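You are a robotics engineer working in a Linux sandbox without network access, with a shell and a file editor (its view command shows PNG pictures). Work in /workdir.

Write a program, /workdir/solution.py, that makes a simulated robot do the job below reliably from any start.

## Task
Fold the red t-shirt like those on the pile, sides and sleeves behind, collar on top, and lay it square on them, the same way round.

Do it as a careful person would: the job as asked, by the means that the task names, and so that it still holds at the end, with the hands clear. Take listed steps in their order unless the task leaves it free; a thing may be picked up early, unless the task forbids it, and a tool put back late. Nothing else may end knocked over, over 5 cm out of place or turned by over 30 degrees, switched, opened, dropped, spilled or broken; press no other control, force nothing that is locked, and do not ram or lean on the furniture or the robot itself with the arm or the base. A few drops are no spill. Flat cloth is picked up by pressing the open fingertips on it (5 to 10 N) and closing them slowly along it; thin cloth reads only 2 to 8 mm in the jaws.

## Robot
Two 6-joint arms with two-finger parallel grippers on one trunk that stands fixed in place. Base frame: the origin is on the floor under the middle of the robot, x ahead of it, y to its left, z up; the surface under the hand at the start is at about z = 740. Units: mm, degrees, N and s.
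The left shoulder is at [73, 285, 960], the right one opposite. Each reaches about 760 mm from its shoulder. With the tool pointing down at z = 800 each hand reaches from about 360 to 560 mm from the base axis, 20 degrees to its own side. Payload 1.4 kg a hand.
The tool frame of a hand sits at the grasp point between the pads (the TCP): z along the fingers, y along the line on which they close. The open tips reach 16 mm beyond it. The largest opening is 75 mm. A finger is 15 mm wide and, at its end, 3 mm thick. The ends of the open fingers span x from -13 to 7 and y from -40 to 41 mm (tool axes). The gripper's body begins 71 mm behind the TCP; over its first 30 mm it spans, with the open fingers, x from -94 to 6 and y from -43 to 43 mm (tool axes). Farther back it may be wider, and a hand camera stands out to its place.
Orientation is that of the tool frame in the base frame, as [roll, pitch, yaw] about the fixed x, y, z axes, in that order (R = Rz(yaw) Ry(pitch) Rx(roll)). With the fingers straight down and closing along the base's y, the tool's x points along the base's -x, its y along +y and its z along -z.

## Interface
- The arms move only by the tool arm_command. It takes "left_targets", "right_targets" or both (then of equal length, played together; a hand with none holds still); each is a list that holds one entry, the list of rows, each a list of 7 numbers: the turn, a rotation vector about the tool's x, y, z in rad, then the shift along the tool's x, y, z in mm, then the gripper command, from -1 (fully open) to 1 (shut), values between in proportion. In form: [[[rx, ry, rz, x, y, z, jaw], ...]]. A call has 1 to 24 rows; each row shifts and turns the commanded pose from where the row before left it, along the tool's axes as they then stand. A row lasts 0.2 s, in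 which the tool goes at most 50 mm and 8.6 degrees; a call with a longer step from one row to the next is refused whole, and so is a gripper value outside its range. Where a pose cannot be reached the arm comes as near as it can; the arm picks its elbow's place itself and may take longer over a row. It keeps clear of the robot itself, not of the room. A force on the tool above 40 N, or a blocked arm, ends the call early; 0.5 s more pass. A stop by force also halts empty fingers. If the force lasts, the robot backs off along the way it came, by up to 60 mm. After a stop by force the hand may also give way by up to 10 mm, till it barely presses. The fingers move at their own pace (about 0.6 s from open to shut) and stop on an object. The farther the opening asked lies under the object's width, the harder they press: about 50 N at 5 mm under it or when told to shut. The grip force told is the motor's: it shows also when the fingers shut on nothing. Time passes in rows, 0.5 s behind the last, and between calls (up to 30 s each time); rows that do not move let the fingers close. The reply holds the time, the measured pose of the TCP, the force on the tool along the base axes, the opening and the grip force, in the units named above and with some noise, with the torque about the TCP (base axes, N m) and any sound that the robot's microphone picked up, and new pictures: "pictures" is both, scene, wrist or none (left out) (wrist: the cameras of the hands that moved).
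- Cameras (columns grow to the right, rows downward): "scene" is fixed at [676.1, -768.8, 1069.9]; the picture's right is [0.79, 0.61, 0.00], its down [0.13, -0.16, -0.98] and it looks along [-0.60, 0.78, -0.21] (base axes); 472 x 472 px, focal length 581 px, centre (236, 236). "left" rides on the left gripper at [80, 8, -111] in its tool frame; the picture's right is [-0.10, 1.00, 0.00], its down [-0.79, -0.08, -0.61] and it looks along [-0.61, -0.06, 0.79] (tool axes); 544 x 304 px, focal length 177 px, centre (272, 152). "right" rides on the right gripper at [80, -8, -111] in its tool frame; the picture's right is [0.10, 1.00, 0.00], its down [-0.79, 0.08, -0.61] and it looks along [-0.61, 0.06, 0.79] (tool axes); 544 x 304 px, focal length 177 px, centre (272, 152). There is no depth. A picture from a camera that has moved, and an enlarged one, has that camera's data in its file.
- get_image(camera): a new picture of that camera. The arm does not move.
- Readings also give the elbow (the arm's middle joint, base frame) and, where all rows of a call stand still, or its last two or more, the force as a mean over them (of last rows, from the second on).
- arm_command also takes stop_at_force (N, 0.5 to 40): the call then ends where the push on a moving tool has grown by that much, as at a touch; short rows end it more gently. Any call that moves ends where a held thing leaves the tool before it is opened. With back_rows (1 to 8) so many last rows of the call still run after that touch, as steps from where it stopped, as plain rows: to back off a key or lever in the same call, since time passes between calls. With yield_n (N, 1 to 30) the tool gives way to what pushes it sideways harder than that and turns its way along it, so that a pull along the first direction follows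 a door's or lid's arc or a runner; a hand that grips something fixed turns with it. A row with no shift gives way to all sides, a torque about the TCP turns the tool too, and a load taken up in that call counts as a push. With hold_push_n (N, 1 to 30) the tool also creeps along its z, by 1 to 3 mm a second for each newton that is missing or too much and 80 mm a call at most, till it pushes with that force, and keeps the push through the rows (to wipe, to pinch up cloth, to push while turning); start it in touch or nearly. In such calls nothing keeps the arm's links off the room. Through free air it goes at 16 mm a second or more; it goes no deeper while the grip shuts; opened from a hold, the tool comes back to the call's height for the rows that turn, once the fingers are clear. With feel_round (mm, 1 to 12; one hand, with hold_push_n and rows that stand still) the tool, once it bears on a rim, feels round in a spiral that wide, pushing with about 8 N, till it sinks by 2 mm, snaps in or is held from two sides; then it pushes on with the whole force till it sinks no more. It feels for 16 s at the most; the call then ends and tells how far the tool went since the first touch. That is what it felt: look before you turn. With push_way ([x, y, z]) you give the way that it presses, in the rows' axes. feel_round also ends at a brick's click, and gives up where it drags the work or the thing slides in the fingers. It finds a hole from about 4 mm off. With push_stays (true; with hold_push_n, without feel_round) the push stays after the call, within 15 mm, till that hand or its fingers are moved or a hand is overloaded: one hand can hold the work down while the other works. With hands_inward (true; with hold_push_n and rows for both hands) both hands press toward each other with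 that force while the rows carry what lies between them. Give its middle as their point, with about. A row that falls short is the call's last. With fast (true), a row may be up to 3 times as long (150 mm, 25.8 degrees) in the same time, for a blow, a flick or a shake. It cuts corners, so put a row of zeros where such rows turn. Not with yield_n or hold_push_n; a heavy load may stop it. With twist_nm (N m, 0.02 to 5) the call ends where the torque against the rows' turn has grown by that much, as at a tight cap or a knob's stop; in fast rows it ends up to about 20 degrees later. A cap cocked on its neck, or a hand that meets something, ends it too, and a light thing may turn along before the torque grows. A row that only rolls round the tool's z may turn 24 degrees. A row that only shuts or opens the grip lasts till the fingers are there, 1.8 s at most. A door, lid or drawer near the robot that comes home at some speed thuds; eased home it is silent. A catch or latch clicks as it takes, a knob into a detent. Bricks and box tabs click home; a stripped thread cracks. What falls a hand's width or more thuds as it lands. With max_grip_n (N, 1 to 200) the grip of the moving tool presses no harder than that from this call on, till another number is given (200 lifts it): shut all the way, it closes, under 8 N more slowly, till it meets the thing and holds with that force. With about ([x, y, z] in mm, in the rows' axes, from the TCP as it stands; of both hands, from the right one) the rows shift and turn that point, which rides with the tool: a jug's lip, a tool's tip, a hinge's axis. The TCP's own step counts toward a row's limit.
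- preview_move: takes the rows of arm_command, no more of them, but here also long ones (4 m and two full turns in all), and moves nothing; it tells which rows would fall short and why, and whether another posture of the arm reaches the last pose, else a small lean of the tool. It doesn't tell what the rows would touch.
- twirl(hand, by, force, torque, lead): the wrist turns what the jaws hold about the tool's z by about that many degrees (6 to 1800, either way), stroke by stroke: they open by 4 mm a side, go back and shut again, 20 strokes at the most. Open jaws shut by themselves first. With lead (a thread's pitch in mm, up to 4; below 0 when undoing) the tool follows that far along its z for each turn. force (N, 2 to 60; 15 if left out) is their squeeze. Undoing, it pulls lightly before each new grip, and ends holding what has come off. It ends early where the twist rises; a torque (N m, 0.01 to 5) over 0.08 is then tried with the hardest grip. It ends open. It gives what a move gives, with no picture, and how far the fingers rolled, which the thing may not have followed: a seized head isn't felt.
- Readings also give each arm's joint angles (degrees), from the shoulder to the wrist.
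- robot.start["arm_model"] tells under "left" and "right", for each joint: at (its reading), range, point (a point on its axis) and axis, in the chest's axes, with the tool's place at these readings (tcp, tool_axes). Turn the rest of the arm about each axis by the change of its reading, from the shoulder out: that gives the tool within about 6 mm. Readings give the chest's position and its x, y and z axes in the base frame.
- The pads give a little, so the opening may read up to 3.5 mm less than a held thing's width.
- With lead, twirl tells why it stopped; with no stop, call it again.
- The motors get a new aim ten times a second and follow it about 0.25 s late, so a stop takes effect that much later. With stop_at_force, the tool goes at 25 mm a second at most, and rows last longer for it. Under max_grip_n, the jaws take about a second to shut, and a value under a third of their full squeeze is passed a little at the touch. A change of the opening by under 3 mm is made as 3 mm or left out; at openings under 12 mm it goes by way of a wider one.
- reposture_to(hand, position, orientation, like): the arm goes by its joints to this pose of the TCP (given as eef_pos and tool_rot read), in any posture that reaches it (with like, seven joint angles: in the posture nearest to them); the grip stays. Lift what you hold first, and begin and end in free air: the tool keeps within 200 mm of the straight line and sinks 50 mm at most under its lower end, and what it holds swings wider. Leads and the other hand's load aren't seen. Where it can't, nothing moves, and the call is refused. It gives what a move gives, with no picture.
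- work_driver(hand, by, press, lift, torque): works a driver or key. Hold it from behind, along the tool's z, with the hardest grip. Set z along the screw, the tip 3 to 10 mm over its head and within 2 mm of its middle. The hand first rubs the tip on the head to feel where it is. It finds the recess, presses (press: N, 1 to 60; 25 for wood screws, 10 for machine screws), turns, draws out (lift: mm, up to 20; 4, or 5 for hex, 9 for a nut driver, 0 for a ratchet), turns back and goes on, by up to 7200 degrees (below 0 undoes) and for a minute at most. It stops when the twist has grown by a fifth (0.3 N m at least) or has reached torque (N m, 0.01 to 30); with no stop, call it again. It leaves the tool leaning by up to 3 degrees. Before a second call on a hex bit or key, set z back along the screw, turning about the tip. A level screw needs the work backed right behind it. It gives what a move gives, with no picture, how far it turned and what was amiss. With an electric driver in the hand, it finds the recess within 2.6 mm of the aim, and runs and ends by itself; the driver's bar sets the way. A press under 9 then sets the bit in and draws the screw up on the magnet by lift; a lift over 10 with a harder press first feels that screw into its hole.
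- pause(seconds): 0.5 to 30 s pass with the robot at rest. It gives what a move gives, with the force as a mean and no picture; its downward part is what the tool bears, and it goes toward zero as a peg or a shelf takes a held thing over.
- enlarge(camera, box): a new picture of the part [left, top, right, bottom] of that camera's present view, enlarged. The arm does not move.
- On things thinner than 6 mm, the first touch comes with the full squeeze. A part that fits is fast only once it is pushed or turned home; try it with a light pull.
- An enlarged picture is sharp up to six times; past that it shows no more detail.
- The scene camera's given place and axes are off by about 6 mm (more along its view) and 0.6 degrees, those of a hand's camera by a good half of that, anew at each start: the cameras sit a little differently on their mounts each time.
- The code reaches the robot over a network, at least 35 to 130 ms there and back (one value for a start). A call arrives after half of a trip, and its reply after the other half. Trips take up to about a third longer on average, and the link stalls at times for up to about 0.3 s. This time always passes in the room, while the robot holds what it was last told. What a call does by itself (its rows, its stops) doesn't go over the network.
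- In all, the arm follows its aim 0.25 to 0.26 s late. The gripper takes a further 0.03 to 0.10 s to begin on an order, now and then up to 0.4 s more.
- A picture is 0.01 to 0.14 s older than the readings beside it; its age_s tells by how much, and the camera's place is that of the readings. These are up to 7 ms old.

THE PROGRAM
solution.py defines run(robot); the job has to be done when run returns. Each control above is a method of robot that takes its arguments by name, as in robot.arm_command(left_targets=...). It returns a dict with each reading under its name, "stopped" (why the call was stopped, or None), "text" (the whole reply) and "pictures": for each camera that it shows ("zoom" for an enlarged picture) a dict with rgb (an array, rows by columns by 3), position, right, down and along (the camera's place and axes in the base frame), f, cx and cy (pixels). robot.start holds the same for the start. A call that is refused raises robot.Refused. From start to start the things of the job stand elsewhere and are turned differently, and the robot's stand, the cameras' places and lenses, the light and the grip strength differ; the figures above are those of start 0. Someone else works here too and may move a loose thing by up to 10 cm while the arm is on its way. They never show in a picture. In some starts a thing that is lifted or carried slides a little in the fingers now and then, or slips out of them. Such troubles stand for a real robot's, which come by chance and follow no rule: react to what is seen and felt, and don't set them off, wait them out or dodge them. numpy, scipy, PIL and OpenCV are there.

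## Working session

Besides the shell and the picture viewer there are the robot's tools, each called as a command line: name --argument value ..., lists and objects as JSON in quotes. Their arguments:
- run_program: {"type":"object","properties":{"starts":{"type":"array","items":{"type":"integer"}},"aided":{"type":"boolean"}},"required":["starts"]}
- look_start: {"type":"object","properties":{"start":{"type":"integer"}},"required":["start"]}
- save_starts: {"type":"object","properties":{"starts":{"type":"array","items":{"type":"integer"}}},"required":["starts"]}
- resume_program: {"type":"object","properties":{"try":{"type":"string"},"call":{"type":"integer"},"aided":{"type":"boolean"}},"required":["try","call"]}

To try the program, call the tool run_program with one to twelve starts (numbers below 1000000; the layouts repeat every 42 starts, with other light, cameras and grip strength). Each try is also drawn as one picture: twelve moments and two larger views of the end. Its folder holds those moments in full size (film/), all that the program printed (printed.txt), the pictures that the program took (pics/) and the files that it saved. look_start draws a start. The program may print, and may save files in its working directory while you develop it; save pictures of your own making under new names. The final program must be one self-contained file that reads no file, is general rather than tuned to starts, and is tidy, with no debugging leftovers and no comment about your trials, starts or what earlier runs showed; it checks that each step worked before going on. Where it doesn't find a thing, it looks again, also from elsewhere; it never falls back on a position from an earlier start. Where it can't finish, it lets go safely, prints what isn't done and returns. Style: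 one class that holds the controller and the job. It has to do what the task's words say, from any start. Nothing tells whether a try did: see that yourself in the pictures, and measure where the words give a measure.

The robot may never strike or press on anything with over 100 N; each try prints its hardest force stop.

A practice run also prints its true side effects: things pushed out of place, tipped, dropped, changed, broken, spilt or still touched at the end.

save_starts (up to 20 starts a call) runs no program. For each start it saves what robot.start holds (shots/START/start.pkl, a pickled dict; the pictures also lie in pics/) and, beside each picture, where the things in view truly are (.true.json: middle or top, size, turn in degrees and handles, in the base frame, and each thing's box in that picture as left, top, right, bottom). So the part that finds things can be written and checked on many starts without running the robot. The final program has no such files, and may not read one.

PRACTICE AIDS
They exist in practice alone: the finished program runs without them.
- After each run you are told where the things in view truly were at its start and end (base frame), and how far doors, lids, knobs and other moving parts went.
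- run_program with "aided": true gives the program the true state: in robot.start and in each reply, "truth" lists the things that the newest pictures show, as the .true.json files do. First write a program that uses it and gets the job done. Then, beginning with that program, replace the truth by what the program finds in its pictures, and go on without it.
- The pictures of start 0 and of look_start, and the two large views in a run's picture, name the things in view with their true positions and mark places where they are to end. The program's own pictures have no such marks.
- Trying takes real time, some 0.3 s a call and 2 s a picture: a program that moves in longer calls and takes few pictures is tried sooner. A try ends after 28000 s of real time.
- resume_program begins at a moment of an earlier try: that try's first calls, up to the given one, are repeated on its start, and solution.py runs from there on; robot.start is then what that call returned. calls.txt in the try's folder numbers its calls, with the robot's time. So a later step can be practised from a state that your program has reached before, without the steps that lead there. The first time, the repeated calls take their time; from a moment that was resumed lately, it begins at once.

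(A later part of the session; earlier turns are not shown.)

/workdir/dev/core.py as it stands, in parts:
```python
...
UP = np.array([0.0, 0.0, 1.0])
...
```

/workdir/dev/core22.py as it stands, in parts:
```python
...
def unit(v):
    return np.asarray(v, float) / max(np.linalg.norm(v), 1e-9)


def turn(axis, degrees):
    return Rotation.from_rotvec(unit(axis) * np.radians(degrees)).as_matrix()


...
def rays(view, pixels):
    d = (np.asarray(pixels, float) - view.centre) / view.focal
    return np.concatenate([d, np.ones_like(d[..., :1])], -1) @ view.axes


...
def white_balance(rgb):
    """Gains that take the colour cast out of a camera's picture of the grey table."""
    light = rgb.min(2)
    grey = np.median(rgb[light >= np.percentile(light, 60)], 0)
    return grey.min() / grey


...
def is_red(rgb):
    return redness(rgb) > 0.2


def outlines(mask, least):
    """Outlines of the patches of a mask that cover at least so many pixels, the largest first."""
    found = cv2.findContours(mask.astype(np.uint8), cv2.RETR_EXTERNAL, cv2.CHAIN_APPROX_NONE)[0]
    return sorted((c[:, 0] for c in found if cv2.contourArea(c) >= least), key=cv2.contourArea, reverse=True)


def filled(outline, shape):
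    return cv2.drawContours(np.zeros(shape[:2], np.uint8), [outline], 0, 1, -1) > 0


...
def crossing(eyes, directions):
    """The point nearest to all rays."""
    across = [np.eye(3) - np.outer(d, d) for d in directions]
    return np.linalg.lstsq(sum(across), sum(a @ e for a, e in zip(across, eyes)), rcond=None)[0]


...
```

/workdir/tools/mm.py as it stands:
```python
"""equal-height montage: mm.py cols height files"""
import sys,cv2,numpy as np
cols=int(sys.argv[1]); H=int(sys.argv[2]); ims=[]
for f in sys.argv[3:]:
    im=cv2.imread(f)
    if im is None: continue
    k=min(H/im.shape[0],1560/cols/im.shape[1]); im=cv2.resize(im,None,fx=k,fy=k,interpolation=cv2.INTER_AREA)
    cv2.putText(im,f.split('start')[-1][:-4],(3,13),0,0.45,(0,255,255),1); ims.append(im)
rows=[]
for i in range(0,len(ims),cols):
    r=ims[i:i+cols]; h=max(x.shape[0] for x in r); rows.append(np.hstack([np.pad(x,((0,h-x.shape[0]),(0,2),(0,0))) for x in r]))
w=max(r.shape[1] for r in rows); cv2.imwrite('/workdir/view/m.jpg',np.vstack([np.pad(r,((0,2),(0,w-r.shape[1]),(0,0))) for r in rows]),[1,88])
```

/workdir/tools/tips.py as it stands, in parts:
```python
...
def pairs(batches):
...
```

```bash
cd /workdir; python3 tools/ch.py 7 0.58 $(for s in 017_start133 017_start134 017_start135 017_start136 017_start137 017_start139 017_start141 017_start144 018_start145 018_start146 018_start147 018_start149 018_start150 018_start151 018_start152 018_start153 018_start154 018_start156; do ls runs/$s/*_strip.pkl | tail -1; done); python3 - <<'E'
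import cv2,numpy as np
im=cv2.imread('/workdir/view/m.jpg'); h=im.shape[0]//3; w=im.shape[1]//7
ims=[im[r*h:(r+1)*h,c*w:c*w+int(w*.7)] for r in range(3) for c in range(7)]
cv2.imwrite('/workdir/view/m.jpg',np.vstack([np.hstack(ims[i:i+7]) for i in (0,7,14)]))
E
```

```text
(no output)
```

View /workdir/view/m.jpg

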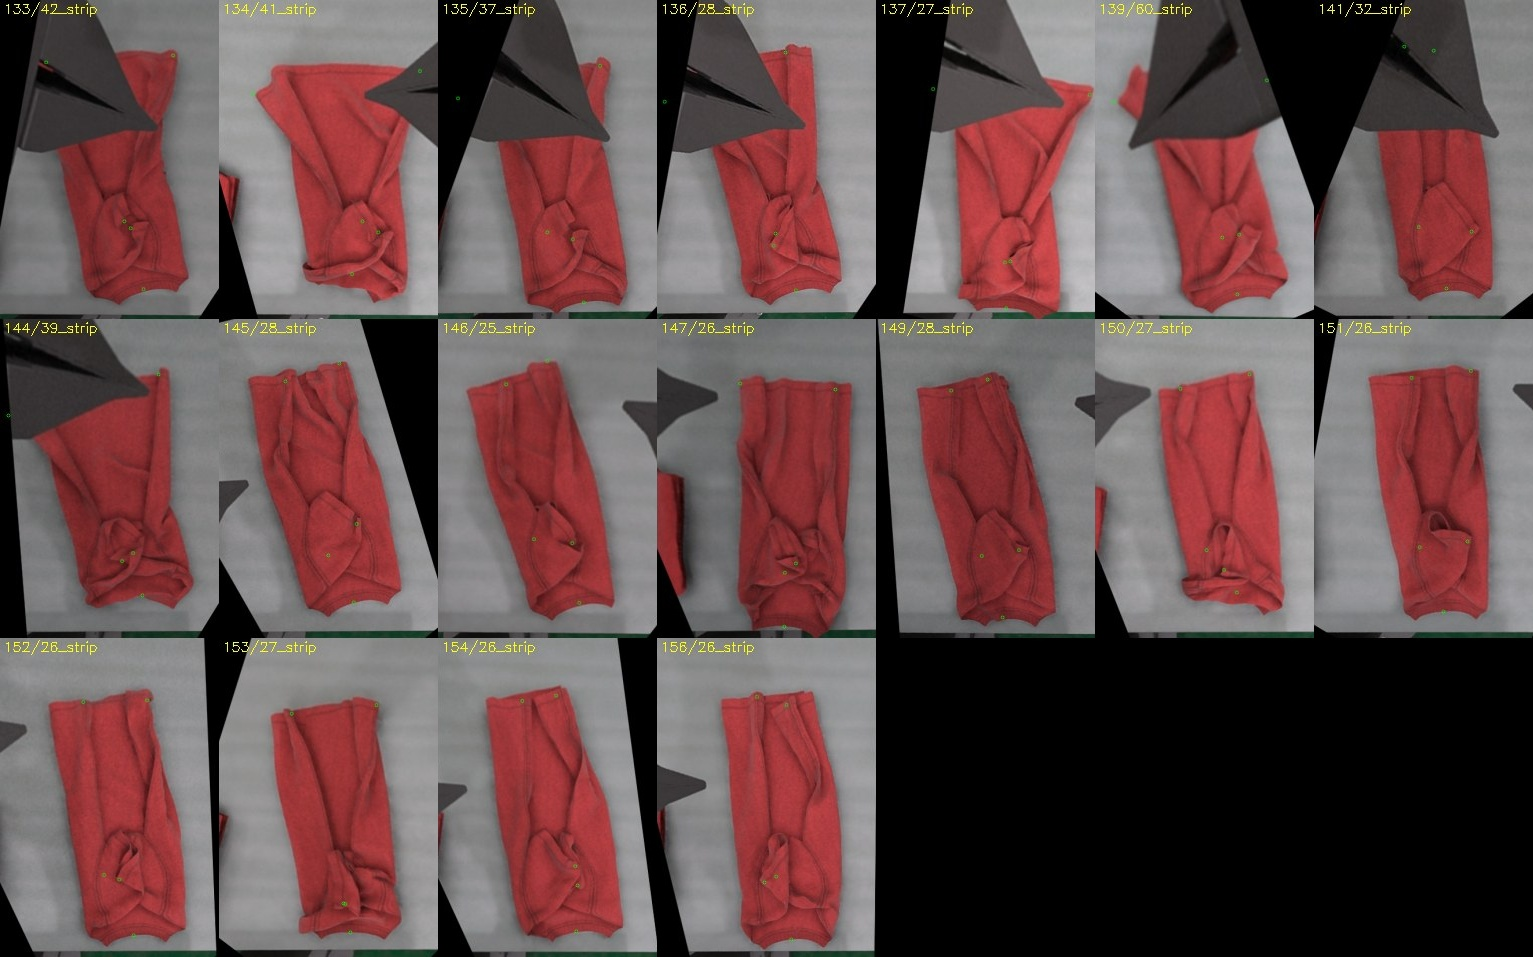

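```bash
cd /workdir; python3 tools/ch.py 5 0.8 $(for s in 017_start133 017_start134 017_start135 017_start136 017_start137 017_start139 017_start141 017_start144 018_start154 018_start156; do ls runs/$s/*_end.pkl | tail -1; done); for s in 017_start133 017_start134 017_start135 017_start136 017_start137 017_start139 017_start141 017_start144 018_start154 018_start156; do echo $s $(grep -E "end box" runs/$s/log.txt | tail -1);  grep "strip edges" runs/$s/log.txt | tail -1; done; grep -h "sleeve edge" runs/022_*/log.txt runs/018_*/log.txt| awk '{printf "%s %s%s%s; ", $4,$5,$6,$7} END {print ""}'
```

```text
017_start133 487 end box [[-81, 75, 32], [-89, -121, 13], [83, -76, 12], [87, 89, 29]] 830.0 [-1, 3, -8]
434 strip edges [77 78 81 82 78 83  0  0] [99 99 94 93 94 91  0  0]
017_start134 377 end box [[-92, -79, 16], [106, -83, 22], [81, 65, 19], [-70, 113, 6]] 846.0 [-1, 0, -8]
327 strip edges [91 85 73 58 42 29  0  0] [ 84  98 116 135 151 197 224 141]
017_start135 360 end box [[-107, 59, 25], [-95, -93, 17], [87, -73, 26], [77, 87, 20]] 833.0 [3, 2, -8]
308 strip edges [74 76 75 74 71 68  0  0] [102 102 101 102 106 110   0   0]
017_start136 306 end box [[-103, 61, 28], [-91, -93, 19], [81, -72, 6], [88, 71, 25]] 848.0 [2, 0, -8]
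257 strip edges [79 81 79 77 70 83  0  0] [91 88 87 88 89 93  0  0]
017_start137 296 end box [[-113, 70, 22], [-109, -76, 10], [109, -71, 25], [104, 77, 30]] 838.0 [5, 5, -8]
242 strip edges [83 79 72 62 51 53 67 87] [ 84  91  98 105 112 124  40   0]
017_start139 603 end box [[-109, 52, 12], [-88, -98, 16], [88, -77, 18], [85, 78, 19]] 853.0 [0, 3, -8]
550 strip edges [92 84 89 88 87 85  0  0] [90 85 79 77 77 75  0  0]
017_start141 326 end box [[-123, 44, 13], [-109, -97, 12], [115, -55, 17], [97, 84, 9]] 839.0 [-2, 2, -8]
280 strip edges [76 77 78 77 76 70  0  0] [ 84  86  89  94 100 106   0   0]
017_start144 501 end box [[-104, 67, 26], [-72, -90, 14], [95, -87, 8], [101, 78, 32]] 844.0 [-2, 1, -8]
445 strip edges [104  98  91  80  77  80  84   0] [ 87  91  97 106 116 126  31   0]
018_start154 345 end box [[-103, -93, 20], [118, -69, 30], [115, 77, 13], [-117, 106, 22]] 821.0 [-2, 1, -8]
273 strip edges [75 74 73 72 68 58 38 22] [104 108 111 115 120 125 124 127]
018_start156 343 end box [[-112, 55, 16], [-105, -130, 1], [113, -61, 18], [100, 85, 14]] 824.0 [4, 1, -8]
275 strip edges [77 83 87 89 90 86 77 65] [88 86 87 89 93 95 96 99]
112.0 [112,-47,27]; 106.0 [107,38,30]; 112.0 [104,-50,24]; 110.0 [105,43,28]; 115.0 [111,-45,23]; 111.0 [112,41,30]; 107.0 [125,-63,25]; 109.0 [104,45,31]; 105.0 [110,-45,25]; 110.0 [111,41,30]; 109.0 [115,-49,27]; 110.0 [110,61,28]; 106.0 [110,-59,24]; 108.0 [115,44,30]; 119.0 [116,-44,28]; 111.0 [113,45,24]; 114.0 [114,-55,27]; 111.0 [118,42,28]; 105.0 [111,-47,27]; 107.0 [108,48,26]; 109.0 [109,-38,25]; 111.0 [111,33,30]; 136.0 [100,-19,21]; 153.0 [105,24,29]; 140.0 [111,-29,24]; 148.0 [109,20,28]; 130.0 [121,-29,26]; 145.0 [108,38,25]; 108.0 [108,-36,28]; 111.0 [103,49,29]; 121.0 [85,-18,24]; 124.0 [65,29,30]; 126.0 [110,-27,24]; 126.0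 [111,36,30]; 106.0 [104,-38,25]; 108.0 [109,38,29]; 132.0 [90,-39,27]; 152.0 [67,30,28]; 122.0 [112,-35,26]; 141.0 [126,37,30]; 112.0 [120,-55,28]; 104.0 [110,56,29]; 
```

View /workdir/view/m.jpg

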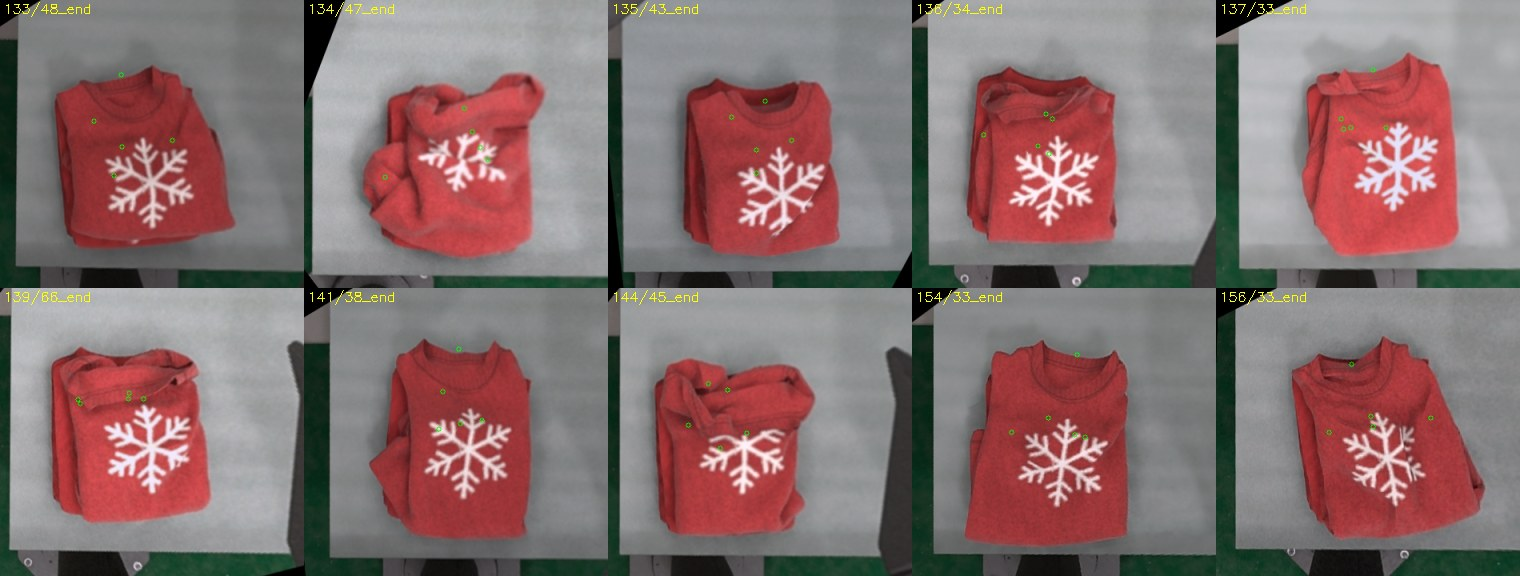

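```bash
cd /workdir; grep -E "hang|heap" runs/022_start160/log.txt; grep -E " (heap|hang) " runs/022_start160/trace.txt | awk -F'|' '{split($1,a," "); print a[2],a[3],a[4], $2}' | tail -16| cut -c1-170; for s in 157 158 159 160 161 162 163 164 165 166 167 168; do grep -h "caught" runs/022_start$s/log.txt; grep -E "get hang" runs/022_start$s/trace.txt | tail -1 | awk -F'|' '{print $2}'; done; python3 tools/mm.py 4 220 runs/022_start160/*_hang.png runs/022_start158/*_hang.png; cat tools/tips3.py | head -30
```

```text
116 heap pinch r [ 231. -788.  759.] slide [ 2.  2. -4.] r 517 t 3.8 3.1 48.3
134 hang caught [  18. -116.  -16.] span 404
arm heap 111.5  [[397.0, -814.0, 745.0], [335.0, -852.0, 745.0], [241.0, -784.0, 745.0], [410.0, -898.0, 745.0]] [241.0, -866.0, 749.0] 0.21 
arm heap 112.7  [[397.0, -814.0, 745.0], [334.0, -852.0, 745.0], [239.0, -787.0, 749.0], [410.0, -898.0, 745.0]] [240.0, -867.0, 749.0] 0.21 
arm heap 116.5  [[397.0, -814.0, 745.0], [334.0, -852.0, 745.0], [236.0, -792.0, 747.0], [410.0, -898.0, 745.0]] [240.0, -867.0, 749.0] 0.2 
arm heap 117.2  [[397.0, -814.0, 745.0], [334.0, -851.0, 745.0], [234.0, -788.0, 757.0], [410.0, -898.0, 745.0]] [239.0, -867.0, 749.0] 0.2 
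arm heap 121.0  [[366.0, -609.0, 938.0], [325.0, -632.0, 1094.0], [354.0, -706.0, 1342.0], [391.0, -738.0, 939.0]] [333.0, -683.0, 1156.0] 0.11 
arm hang 125.8  [[416.0, -227.0, 957.0], [459.0, -255.0, 1116.0], [463.0, -198.0, 1376.0], [497.0, -135.0, 967.0]] [467.0, -235.0, 1182.0] 0.1 
get hang 125.8  [[418.0, -229.0, 957.0], [459.0, -257.0, 1116.0], [463.0, -197.0, 1376.0], [500.0, -139.0, 967.0]] [467.0, -236.0, 1182.0] 0.1 
pau hang 127.0  [[421.0, -231.0, 957.0], [462.0, -255.0, 1116.0], [463.0, -197.0, 1376.0], [495.0, -135.0, 967.0]] [469.0, -234.0, 1182.0] 0.1 
get hang 127.0  [[421.0, -232.0, 957.0], [462.0, -256.0, 1116.0], [463.0, -197.0, 1376.0], [497.0, -138.0, 967.0]] [469.0, -235.0, 1182.0] 0.1 
arm hang 128.5  [[420.0, -231.0, 957.0], [462.0, -255.0, 1116.0], [463.0, -197.0, 1376.0], [495.0, -136.0, 966.0]] [469.0, -234.0, 1182.0] 0.11 
get hang 128.5  [[419.0, -231.0, 957.0], [461.0, -256.0, 1116.0], [463.0, -197.0, 1376.0], [496.0, -137.0, 967.0]] [468.0, -234.0, 1182.0] 0.11 
pau hang 129.7  [[419.0, -229.0, 957.0], [461.0, -255.0, 1116.0], [463.0, -197.0, 1376.0], [496.0, -135.0, 967.0]] [468.0, -234.0, 1182.0] 0.1 
get hang 129.7  [[419.0, -230.0, 957.0], [461.0, -255.0, 1116.0], [463.0, -197.0, 1376.0], [495.0, -135.0, 967.0]] [468.0, -234.0, 1182.0] 0.1 
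arm hang 131.2  [[419.0, -230.0, 957.0], [461.0, -255.0, 1116.0], [463.0, -197.0, 1376.0], [495.0, -136.0, 967.0]] [468.0, -234.0, 1182.0] 0.1 
arm hang 132.3  [[419.0, -230.0, 957.0], [459.0, -256.0, 1116.0], [463.0, -197.0, 1376.0], [501.0, -144.0, 967.0]] [468.0, -235.0, 1182.0] 0.1 
arm hang 133.8  [[418.0, -220.0, 956.0], [453.0, -252.0, 1115.0], [463.0, -197.0, 1376.0], [506.0, -141.0, 965.0]] [462.0, -233.0, 1182.0] 0.1 
135 hang caught [25.  3.  1.] span 391
 [[515.0, -143.0, 967.0], [457.0, -114.0, 1126.0], [459.0, -194.0, 1376.0], [499.0, -229.0, 973.0]] [422.0, -201.0, 1190.0] 0.1 
131 hang caught [ 25.   2. -29.] span 404
 [[445.0, -130.0, 956.0], [390.0, -147.0, 1118.0], [462.0, -196.0, 1377.0], [500.0, -185.0, 963.0]] [471.0, -235.0, 1179.0] 0.1 
146 hang caught [ 22.   6. -13.] span 401
 [[414.0, -207.0, 955.0], [507.0, -230.0, 1112.0], [461.0, -194.0, 1376.0], [501.0, -147.0, 963.0]] [472.0, -240.0, 1178.0] 0.1 
134 hang caught [  18. -116.  -16.] span 404
 [[419.0, -230.0, 957.0], [461.0, -255.0, 1116.0], [463.0, -197.0, 1376.0], [495.0, -135.0, 967.0]] [468.0, -234.0, 1182.0] 0.1 
134 hang caught [22.  3. -0.] span 397
 [[475.0, -126.0, 958.0], [427.0, -104.0, 1119.0], [462.0, -190.0, 1380.0], [481.0, -197.0, 962.0]] [444.0, -243.0, 1185.0] 0.09 
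139 hang caught [24.  1.  3.] span 398
 [[506.0, -125.0, 963.0], [476.0, -103.0, 1123.0], [463.0, -190.0, 1375.0], [497.0, -214.0, 969.0]] [431.0, -211.0, 1186.0] 0.1 
135 hang caught [22.  3. -2.] span 388
 [[404.0, -211.0, 963.0], [424.0, -248.0, 1121.0], [459.0, -203.0, 1368.0], [518.0, -170.0, 973.0]] [450.0, -241.0, 1188.0] 0.11 
135 hang caught [23.  1. -5.] span 399
 [[503.0, -124.0, 959.0], [471.0, -111.0, 1118.0], [464.0, -192.0, 1368.0], [508.0, -220.0, 966.0]] [443.0, -221.0, 1181.0] 0.09 
130 hang caught [19.  4. -7.] span 391
 [[525.0, -161.0, 970.0], [509.0, -122.0, 1131.0], [455.0, -198.0, 1375.0], [466.0, -210.0, 975.0]] [422.0, -229.0, 1191.0] 0.09 
132 hang caught [19.  1.  0.] span 402
 [[518.0, -122.0, 971.0], [367.0, -173.0, 1137.0], [456.0, -186.0, 1370.0], [457.0, -182.0, 973.0]] [440.0, -232.0, 1194.0] 0.11 
138 hang caught [ 21.   7. -19.] span 409
 [[399.0, -205.0, 951.0], [429.0, -247.0, 1108.0], [461.0, -197.0, 1374.0], [508.0, -156.0, 962.0]] [440.0, -237.0, 1180.0] 0.1 
132 hang caught [ 26.   4. -21.] span 397
 [[398.0, -194.0, 956.0], [421.0, -248.0, 1115.0], [458.0, -199.0, 1378.0], [511.0, -154.0, 966.0]] [449.0, -228.0, 1182.0] 0.1 
import sys; sys.path[:0]=['tools','dev']
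from tips import *
def hanging(view):
    for o in outlines(is_red(view.rgb),1000):
        if rays(view,o)[:,2].max()>0: return filled(o,view.rgb.shape)
def lowest(view,mask,near=None,w=0.09):
    e=rays(view,np.argwhere(mask)[:,::-1]+.5); e/=np.linalg.norm(e,axis=1,keepdims=True)
    if near is not None: e=e[abs(e@unit(np.cross(near,UP)))<w]
    if not len(e): return None
    b=e[np.argmin(e[:,2])]
    return unit(e[(e[:,2]<b[2]+0.01)&(np.linalg.norm(e-b,axis=1)<0.08)].mean(0))
for name,a,b in pairs(sys.argv[1:]):
    D=b[1]; 
    if name[:3]<'017':
        run='runs/%s_start%s'%(name[:3],name[4:7]); g=white_balance(cv2.imread(run+'/pics/000_left.png')[...,::-1]); a,b=[(v._replace(rgb=np.uint8(v.rgb*g)),d) for v,d in(a,b)]
    C=np.array(D['things']['shirt']['own_corners'])+D['off']; R=D['pose']['right'][0]; held=np.argmin(np.linalg.norm(C-R,axis=1))
    if np.linalg.norm(C[held]-R)>40: continue
    want={2:0,3:1,0:2,1:3}[held]; out=[]
    ma,mb=hanging(a[0]),hanging(b[0])
    if ma is None or mb is None: print(name,None); continue
    for r in (1,15,21,27,33,39):
        core=cv2.erode(np.uint8(ma),disc(r))>0
        if not core.any(): out.append('none'); continue
        hi=lowest(a[0],ma,lowest(a[0],core),0.07); lo=lowest(b[0],mb,hi,0.05)
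        if lo is None: out.append('none'); continue
        tip=crossing([a[0].eye,b[0].eye],[hi,lo]); out.append('%4.0f'%np.linalg.norm(tip-C[want]))
    print(name,held,*out,'|',((tip-C[want])@turn(UP,-51)).round(), 'margin %.0f'%(np.delete(C[:,2],want).min()-C[want,2]))
```

View /workdir/view/m.jpg

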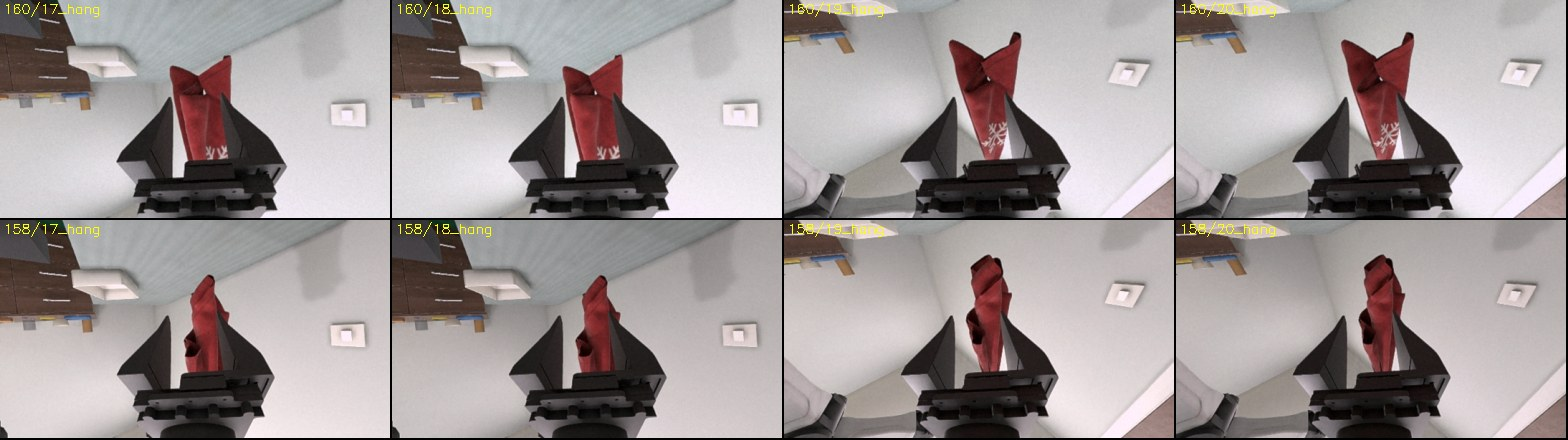

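```bash
cd /workdir; cat tools/tips.py | head -30; cat > tools/tips4.py <<'E'
import sys; sys.path[:0]=['tools','dev']
from tips import *
def hanging(view):
    for o in outlines(is_red(view.rgb),1000):
        if rays(view,o)[:,2].max()>0: return filled(o,view.rgb.shape)
def dirs(view,mask):
    e=rays(view,np.argwhere(mask)[:,::-1]+.5); return e/np.linalg.norm(e,axis=1,keepdims=True)
def under(e,near,w):
    e=e[abs(e@unit(np.cross(near,UP)))<w]
    return unit(e[e[:,2]<e[:,2].min()+0.01].mean(0)) if len(e) else None
for name,a,b in pairs(sys.argv[1:]):
    D=b[1]
    if name[:3]<'017':
        run='runs/%s_start%s'%(name[:3],name[4:7]); g=white_balance(cv2.imread(run+'/pics/000_left.png')[...,::-1]); a,b=[(v._replace(rgb=np.uint8(v.rgb*g)),d) for v,d in(a,b)]
    C=np.array(D['things']['shirt']['own_corners'])+D['off']; R=D['pose']['right'][0]; held=np.argmin(np.linalg.norm(C-R,axis=1))
    if np.linalg.norm(C[held]-R)>40: continue
    want={2:0,3:1,0:2,1:3}[held]; out=[]
    ma,mb=hanging(a[0]),hanging(b[0])
    if ma is None or mb is None: print(name,None); continue
    depth=cv2.distanceTransform(np.uint8(ma),cv2.DIST_L2,5); e=dirs(a[0],depth>=min(12,depth.max())); rightw=unit(np.cross(R-a[0].eye,UP))
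    for bonus in (0,.03,.06,.09,.12,.16):
        near=e[np.argmin(e[:,2]-bonus*np.clip((e@rightw)/.1,0,1))]
        hi=under(dirs(a[0],ma),near,0.07); lo=under(dirs(b[0],mb),hi,0.05)
        if lo is None: out.append('none'); continue
        tip=crossing([a[0].eye,b[0].eye],[hi,lo]); out.append('%4.0f'%np.linalg.norm(tip-C[want]))
    print(name,held,*out,'|',((C[want]-R)@turn(UP,-51)).round(),((C[{2:3,3:2,0:3,1:2}[held]]-R)@turn(UP,-51)).round())
E
python3 tools/tips4.py 015 016 017 018 022 2>&1 | cut -c1-110
```

```text
import sys,glob,pickle; sys.path.insert(0,'dev')
from core import *
def load(f):
    D=pickle.load(open(f,'rb')); return View(**D['view']),D
def pairs(batches):
    for d in sorted(sum((glob.glob(f'runs/{b}_*') for b in batches),[])):
        F=sorted(glob.glob(d+'/*.pkl'),key=lambda f:int(f.split('/')[-1].split('_')[0])); groups=[];prev=None
        for f in F:
            if 'hang' not in f: prev=None; continue
            v,D=load(f); z=v.axes[2,2]
            if prev is None or abs(z-prev)>0.1: groups.append([])
            groups[-1].append((v,D)); prev=z
        i=0;k=0
        while i+1<len(groups):
            a,b=groups[i][-1],groups[i+1][-1]
            if a[0].axes[2,2]<b[0].axes[2,2]-0.1: k+=1; yield d[5:8]+'/'+d[-3:]+'/%d'%k,a,b; i+=2
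            else: i+=1
if __name__=='__main__':
    T=[]
    for name,a,b in pairs(sys.argv[1:]):
        ims=[]
        for v,D in (a,b):
            im=v.rgb[...,::-1].copy(); C=np.array(D['things']['shirt']['own_corners'])+D['off']
            for j,p in enumerate(project(v,C)): cv2.putText(im,str(j),(int(p[0]),int(p[1])),0,0.35,(255,0,0),1)
            ims.append(im[::-1,::-1][40:280,190:360])
        im=np.hstack(ims).copy(); cv2.putText(im,name,(2,12),0,0.45,(0,255,255),1); T.append(im)
    print(len(T),a[0].eye,b[0].eye,a[0].axes[2],b[0].axes[2])
    T=T[:25]
    while len(T)%5: T.append(0*T[0])
    cv2.imwrite('view/m.jpg',np.vstack([np.hstack(T[i:i+5]) for i in range(0,len(T),5)]))
015/108/1 2   11   11   11   11   11   11 | [ -46.   56. -413.] [  26.   23. -408.]
015/109/1 2    9    9    9    9    9    9 | [ -61.   84. -404.] [  -6.   -4. -404.]
015/111/1 2   10   10   10   10   10   10 | [ -51.   45. -418.] [  15.   34. -411.]
015/112/1 2   10   10   10   10   10   10 | [ -37.   79. -411.] [  34.    9. -406.]
015/113/1 2   13   13   13   13   13   11 | [ -70.    5. -413.] [  -3.   48. -406.]
015/114/1 2  107  107  107  107  107  107 | [  82.   18. -403.] [ -19.   35. -397.]
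015/115/1 2   23   23   23   23   23   23 | [ -68.   22. -406.] [  66.   23. -399.]
015/116/1 2   12   12   12   12   12   12 | [ -63.   -9. -412.] [  49.   45. -403.]
015/117/1 2   13   13   13   13   13   13 | [ -53.  -25. -410.] [  37.   30. -405.]
015/118/1 2   11   11   11   11   11   11 | [ -24.  -43. -411.] [  25.   69. -401.]
015/119/1 2   34   34   34   34   34   34 | [ -76.   14. -405.] [  63.   19. -398.]
016/120/1 2   11   11   11   11   11   11 | [ -46.  -39. -418.] [   9.   80. -408.]
016/121/1 2   11   11   11   11   11   11 | [ -42.  -32. -420.] [  21.   66. -409.]
016/123/1 2   10   10   10   10   10   10 | [ -57.  -30. -421.] [  16.   60. -410.]
016/124/1 2   17   17   17   17   17   17 | [ -51.   41. -421.] [  23.   40. -415.]
016/125/1 2   11   11   11   11   11   11 | [ -72.    4. -406.] [  65.   27. -398.]
016/127/1 2   13   13   13   13   13   13 | [ -65.   13. -416.] [  42.   58. -406.]
016/128/1 2   10   10   10   10   10   10 | [ -58.   51. -415.] [  33.   28. -409.]
016/129/1 2   10   10   10   10   10   10 | [ -70.   35. -417.] [   5.   23. -411.]
016/130/1 2   11   11   11   11   11   11 | [ -51.   72. -404.] [  61.   -8. -399.]
016/131/1 2   11   11   11   11   11   11 | [ -71.  -15. -416.] [  37.   47. -407.]
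016/132/1 2   11   11   11   11   11   11 | [ -68.  -14. -414.] [  49.   36. -409.]
017/133/1 2   14   14   14   14   14   14 | [ -52.  -39. -421.] [  10.   58. -410.]
017/133/2 2   18   18   18   18   18   18 | [ -30.  -62. -456.] [  38.  -32. -456.]
017/134/1 2   11   11   11   11   11   11 | [ -26.  -57. -411.] [ -16.   69. -403.]
017/134/2 2  130   13   13   13   13   13 | [ -25.  -58. -411.] [ -21.   69. -403.]
017/134/3 2   11   11   11   11   11   11 | [ -61.   52. -446.] [ -24.   58. -436.]
017/135/1 2  125   14   14   14   14   14 | [  -5.  -49. -417.] [ -19.   69. -406.]
017/135/2 2   10   10   10   10   10   10 | [ -73.   54. -456.] [ -21.   41. -445.]
017/136/1 2   10   10   10   10   10   10 | [ -54.  -39. -416.] [  33.   60. -408.]
017/137/1 2   14   14   14   14   14   14 | [ -44.   69. -413.] [  41.   12. -407.]
017/138/1 2    9    9    9    9   73   73 | [ -37.   60. -413.] [  11.   17. -409.]
017/138/4 2   11   11   11   11   11   11 | [  22.   -8. -480.] [ -14.   41. -394.]
017/138/5 0  118  118  118  116  116  116 | [  69.  -45. -467.] [  25.   16. -321.]
017/139/1 2   11   11   11   11   11   11 | [ -53.  -12. -416.] [  41.   69. -407.]
017/139/2 2   49   49   49   49   49   49 | [ -12.   47. -396.] [ -54.   31. -422.]
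017/139/3 3   10   10   10   10   10   10 | [ -28.  -40. -484.] [  36.    4. -449.]
017/139/4 2   62   62   62   62   62   62 | [  -7.   68. -460.] [  17.   17. -450.]
017/140/1 2   11   11   11   11   11   88 | [  -1.   67. -414.] [  12.  -10. -408.]
017/140/2 2  108  108  108  108  108  108 | [  24.   42. -455.] [ -79.   14. -452.]
017/140/3 3   45   45   45   45   45   45 | [ -64.  -39. -494.] [  61.   29. -459.]
017/140/4 2   53   53   53   58   58   58 | [ -14.   44. -449.] [   4.   -6. -448.]
017/140/5 0  111  111  111  111  111  111 | [  83.  -34. -468.] [ -35.   31. -346.]
017/141/1 2   10   10   10   10   10   10 | [ -48.   57. -416.] [  17.   20. -410.]
017/142/1 2    8    8    8    8    8    8 | [ -57.   61. -414.] [  23.   39. -409.]
017/142/3 3    8    8    8   64   64   64 | [   1.   -1. -479.] [ -23.  -54. -470.]
017/142/4 3   12   12   12   66   66   66 | [   2.    2. -479.] [ -16.  -52. -470.]
017/142/5 3    8    8    8   68   68   68 | [  -2.    4. -482.] [ -20.  -54. -470.]
017/142/7 2   51   51   51   51   51   51 | [ -62.  -15. -497.] [  39.   22. -462.]
017/142/8 2   52   52   52   52   52   52 | [ -62.  -15. -497.] [  39.   23. -462.]
017/142/9 2   51   51   51   51   51   51 | [ -62.  -15. -498.] [  39.   23. -463.]
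017/143/1 2   13   13   13   13   13   13 | [   3.   80. -410.] [  31.    1. -404.]
017/143/2 2  110  110  110  110  110  110 | [ -11.   82. -454.] [ -24.  -27. -443.]
017/143/3 3   18   18   18   18   18   18 | [ -56.   53. -464.] [  42.  -38. -449.]
017/143/4 1   44   61   70   70   70   70 | [  85.   42. -469.] [   7.  -74. -329.]
017/143/5 3   79   79   79   79   79   79 | [  77.   13. -480.] [  16.  -49. -467.]
017/143/6 2   37   37   37   37   37   37 | [ -16.   70. -486.] [ -35.   23. -455.]
017/143/7 2   29   29   29   29   29   29 | [ -14.   63. -488.] [ -30.   19. -455.]
017/144/1 2   15   15   15   15   15  101 | [ -40.   68. -413.] [  18.    4. -407.]
017/144/2 2   14   14   14   14   14   14 | [  13.  -71. -454.] [  21.    8. -449.]
018/145/1 2   13   13   13   13   13   13 | [ -68.   44. -416.] [  25.   41. -410.]
018/146/1 2   13   13   13   13   13   13 | [ -30.  -46. -420.] [  -5.   67. -410.]
018/147/1 2   13   13   13   13   13   13 | [ -11.   88. -407.] [  54.  -12. -401.]
018/148/1 2   10   10   10   10   10   10 | [ -22.  -33. -419.] [  35.   39. -414.]
018/149/1 2   12   12   12   12   12   12 | [ -48.  -39. -417.] [  13.   69. -408.]
018/150/1 2   13   13   13   13   13   13 | [ -50.  -33. -418.] [  37.   54. -408.]
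018/151/1 2   12   12   12   12   12   12 | [ -45.  -49. -419.] [   4.   63. -408.]
018/152/1 2   18   18   18   18   18   18 | [ -77.   22. -415.] [   3.   31. -409.]
018/153/1 2    9    9    9    9    9    9 | [ -36.   72. -408.] [  58.   10. -401.]
018/154/1 2   26   26   26   26   26   26 | [ -73.   33. -409.] [  11.   37. -403.]
018/155/1 2   15   15   15   15   15   15 | [ -48.  -33. -422.] [  12.   72. -412.]
018/156/1 2   10   10   10   10   10   10 | [ -55.   63. -409.] [  38.   27. -402.]
022/157/1 2   13   13   13   13   13   13 | [  -9.   78. -406.] [  48.   11. -400.]
022/158/1 2   21   21   21   21   21   21 | [ -66.   33. -419.] [  11.   41. -412.]
022/159/1 2   11   11   11   11   11   11 | [ -23.  -39. -418.] [ -15.   66. -410.]
022/160/1 2  124  124   13   13   13   13 | [  -7.  -52. -415.] [ -33.   67. -405.]
022/161/1 2   13   13   13   76   76   76 | [ -46.   55. -414.] [  13.   15. -410.]
022/162/1 2   13   13   13   13   13   13 | [ -27.   77. -413.] [  37.   14. -407.]
022/163/1 2   12   12   12   12   12   12 | [ -33.  -48. -408.] [   7.   66. -398.]
022/164/1 2   12   12   12   12   12   12 | [ -32.   77. -414.] [  46.   21. -407.]
022/165/1 2    9    9    9    9    9    9 | [   6.   75. -402.] [   7.   -2. -397.]
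022/166/1 2    9    9    9    9    9    9 | [ -16.   90. -406.] [  -7.    5. -404.]
022/167/1 2   12   12   12   12   12   12 | [ -37.  -48. -423.] [  -7.   68. -412.]
022/168/1 2   13   13   13   13   13   13 | [ -49.  -43. -418.] [  -9.   70. -408.]
```

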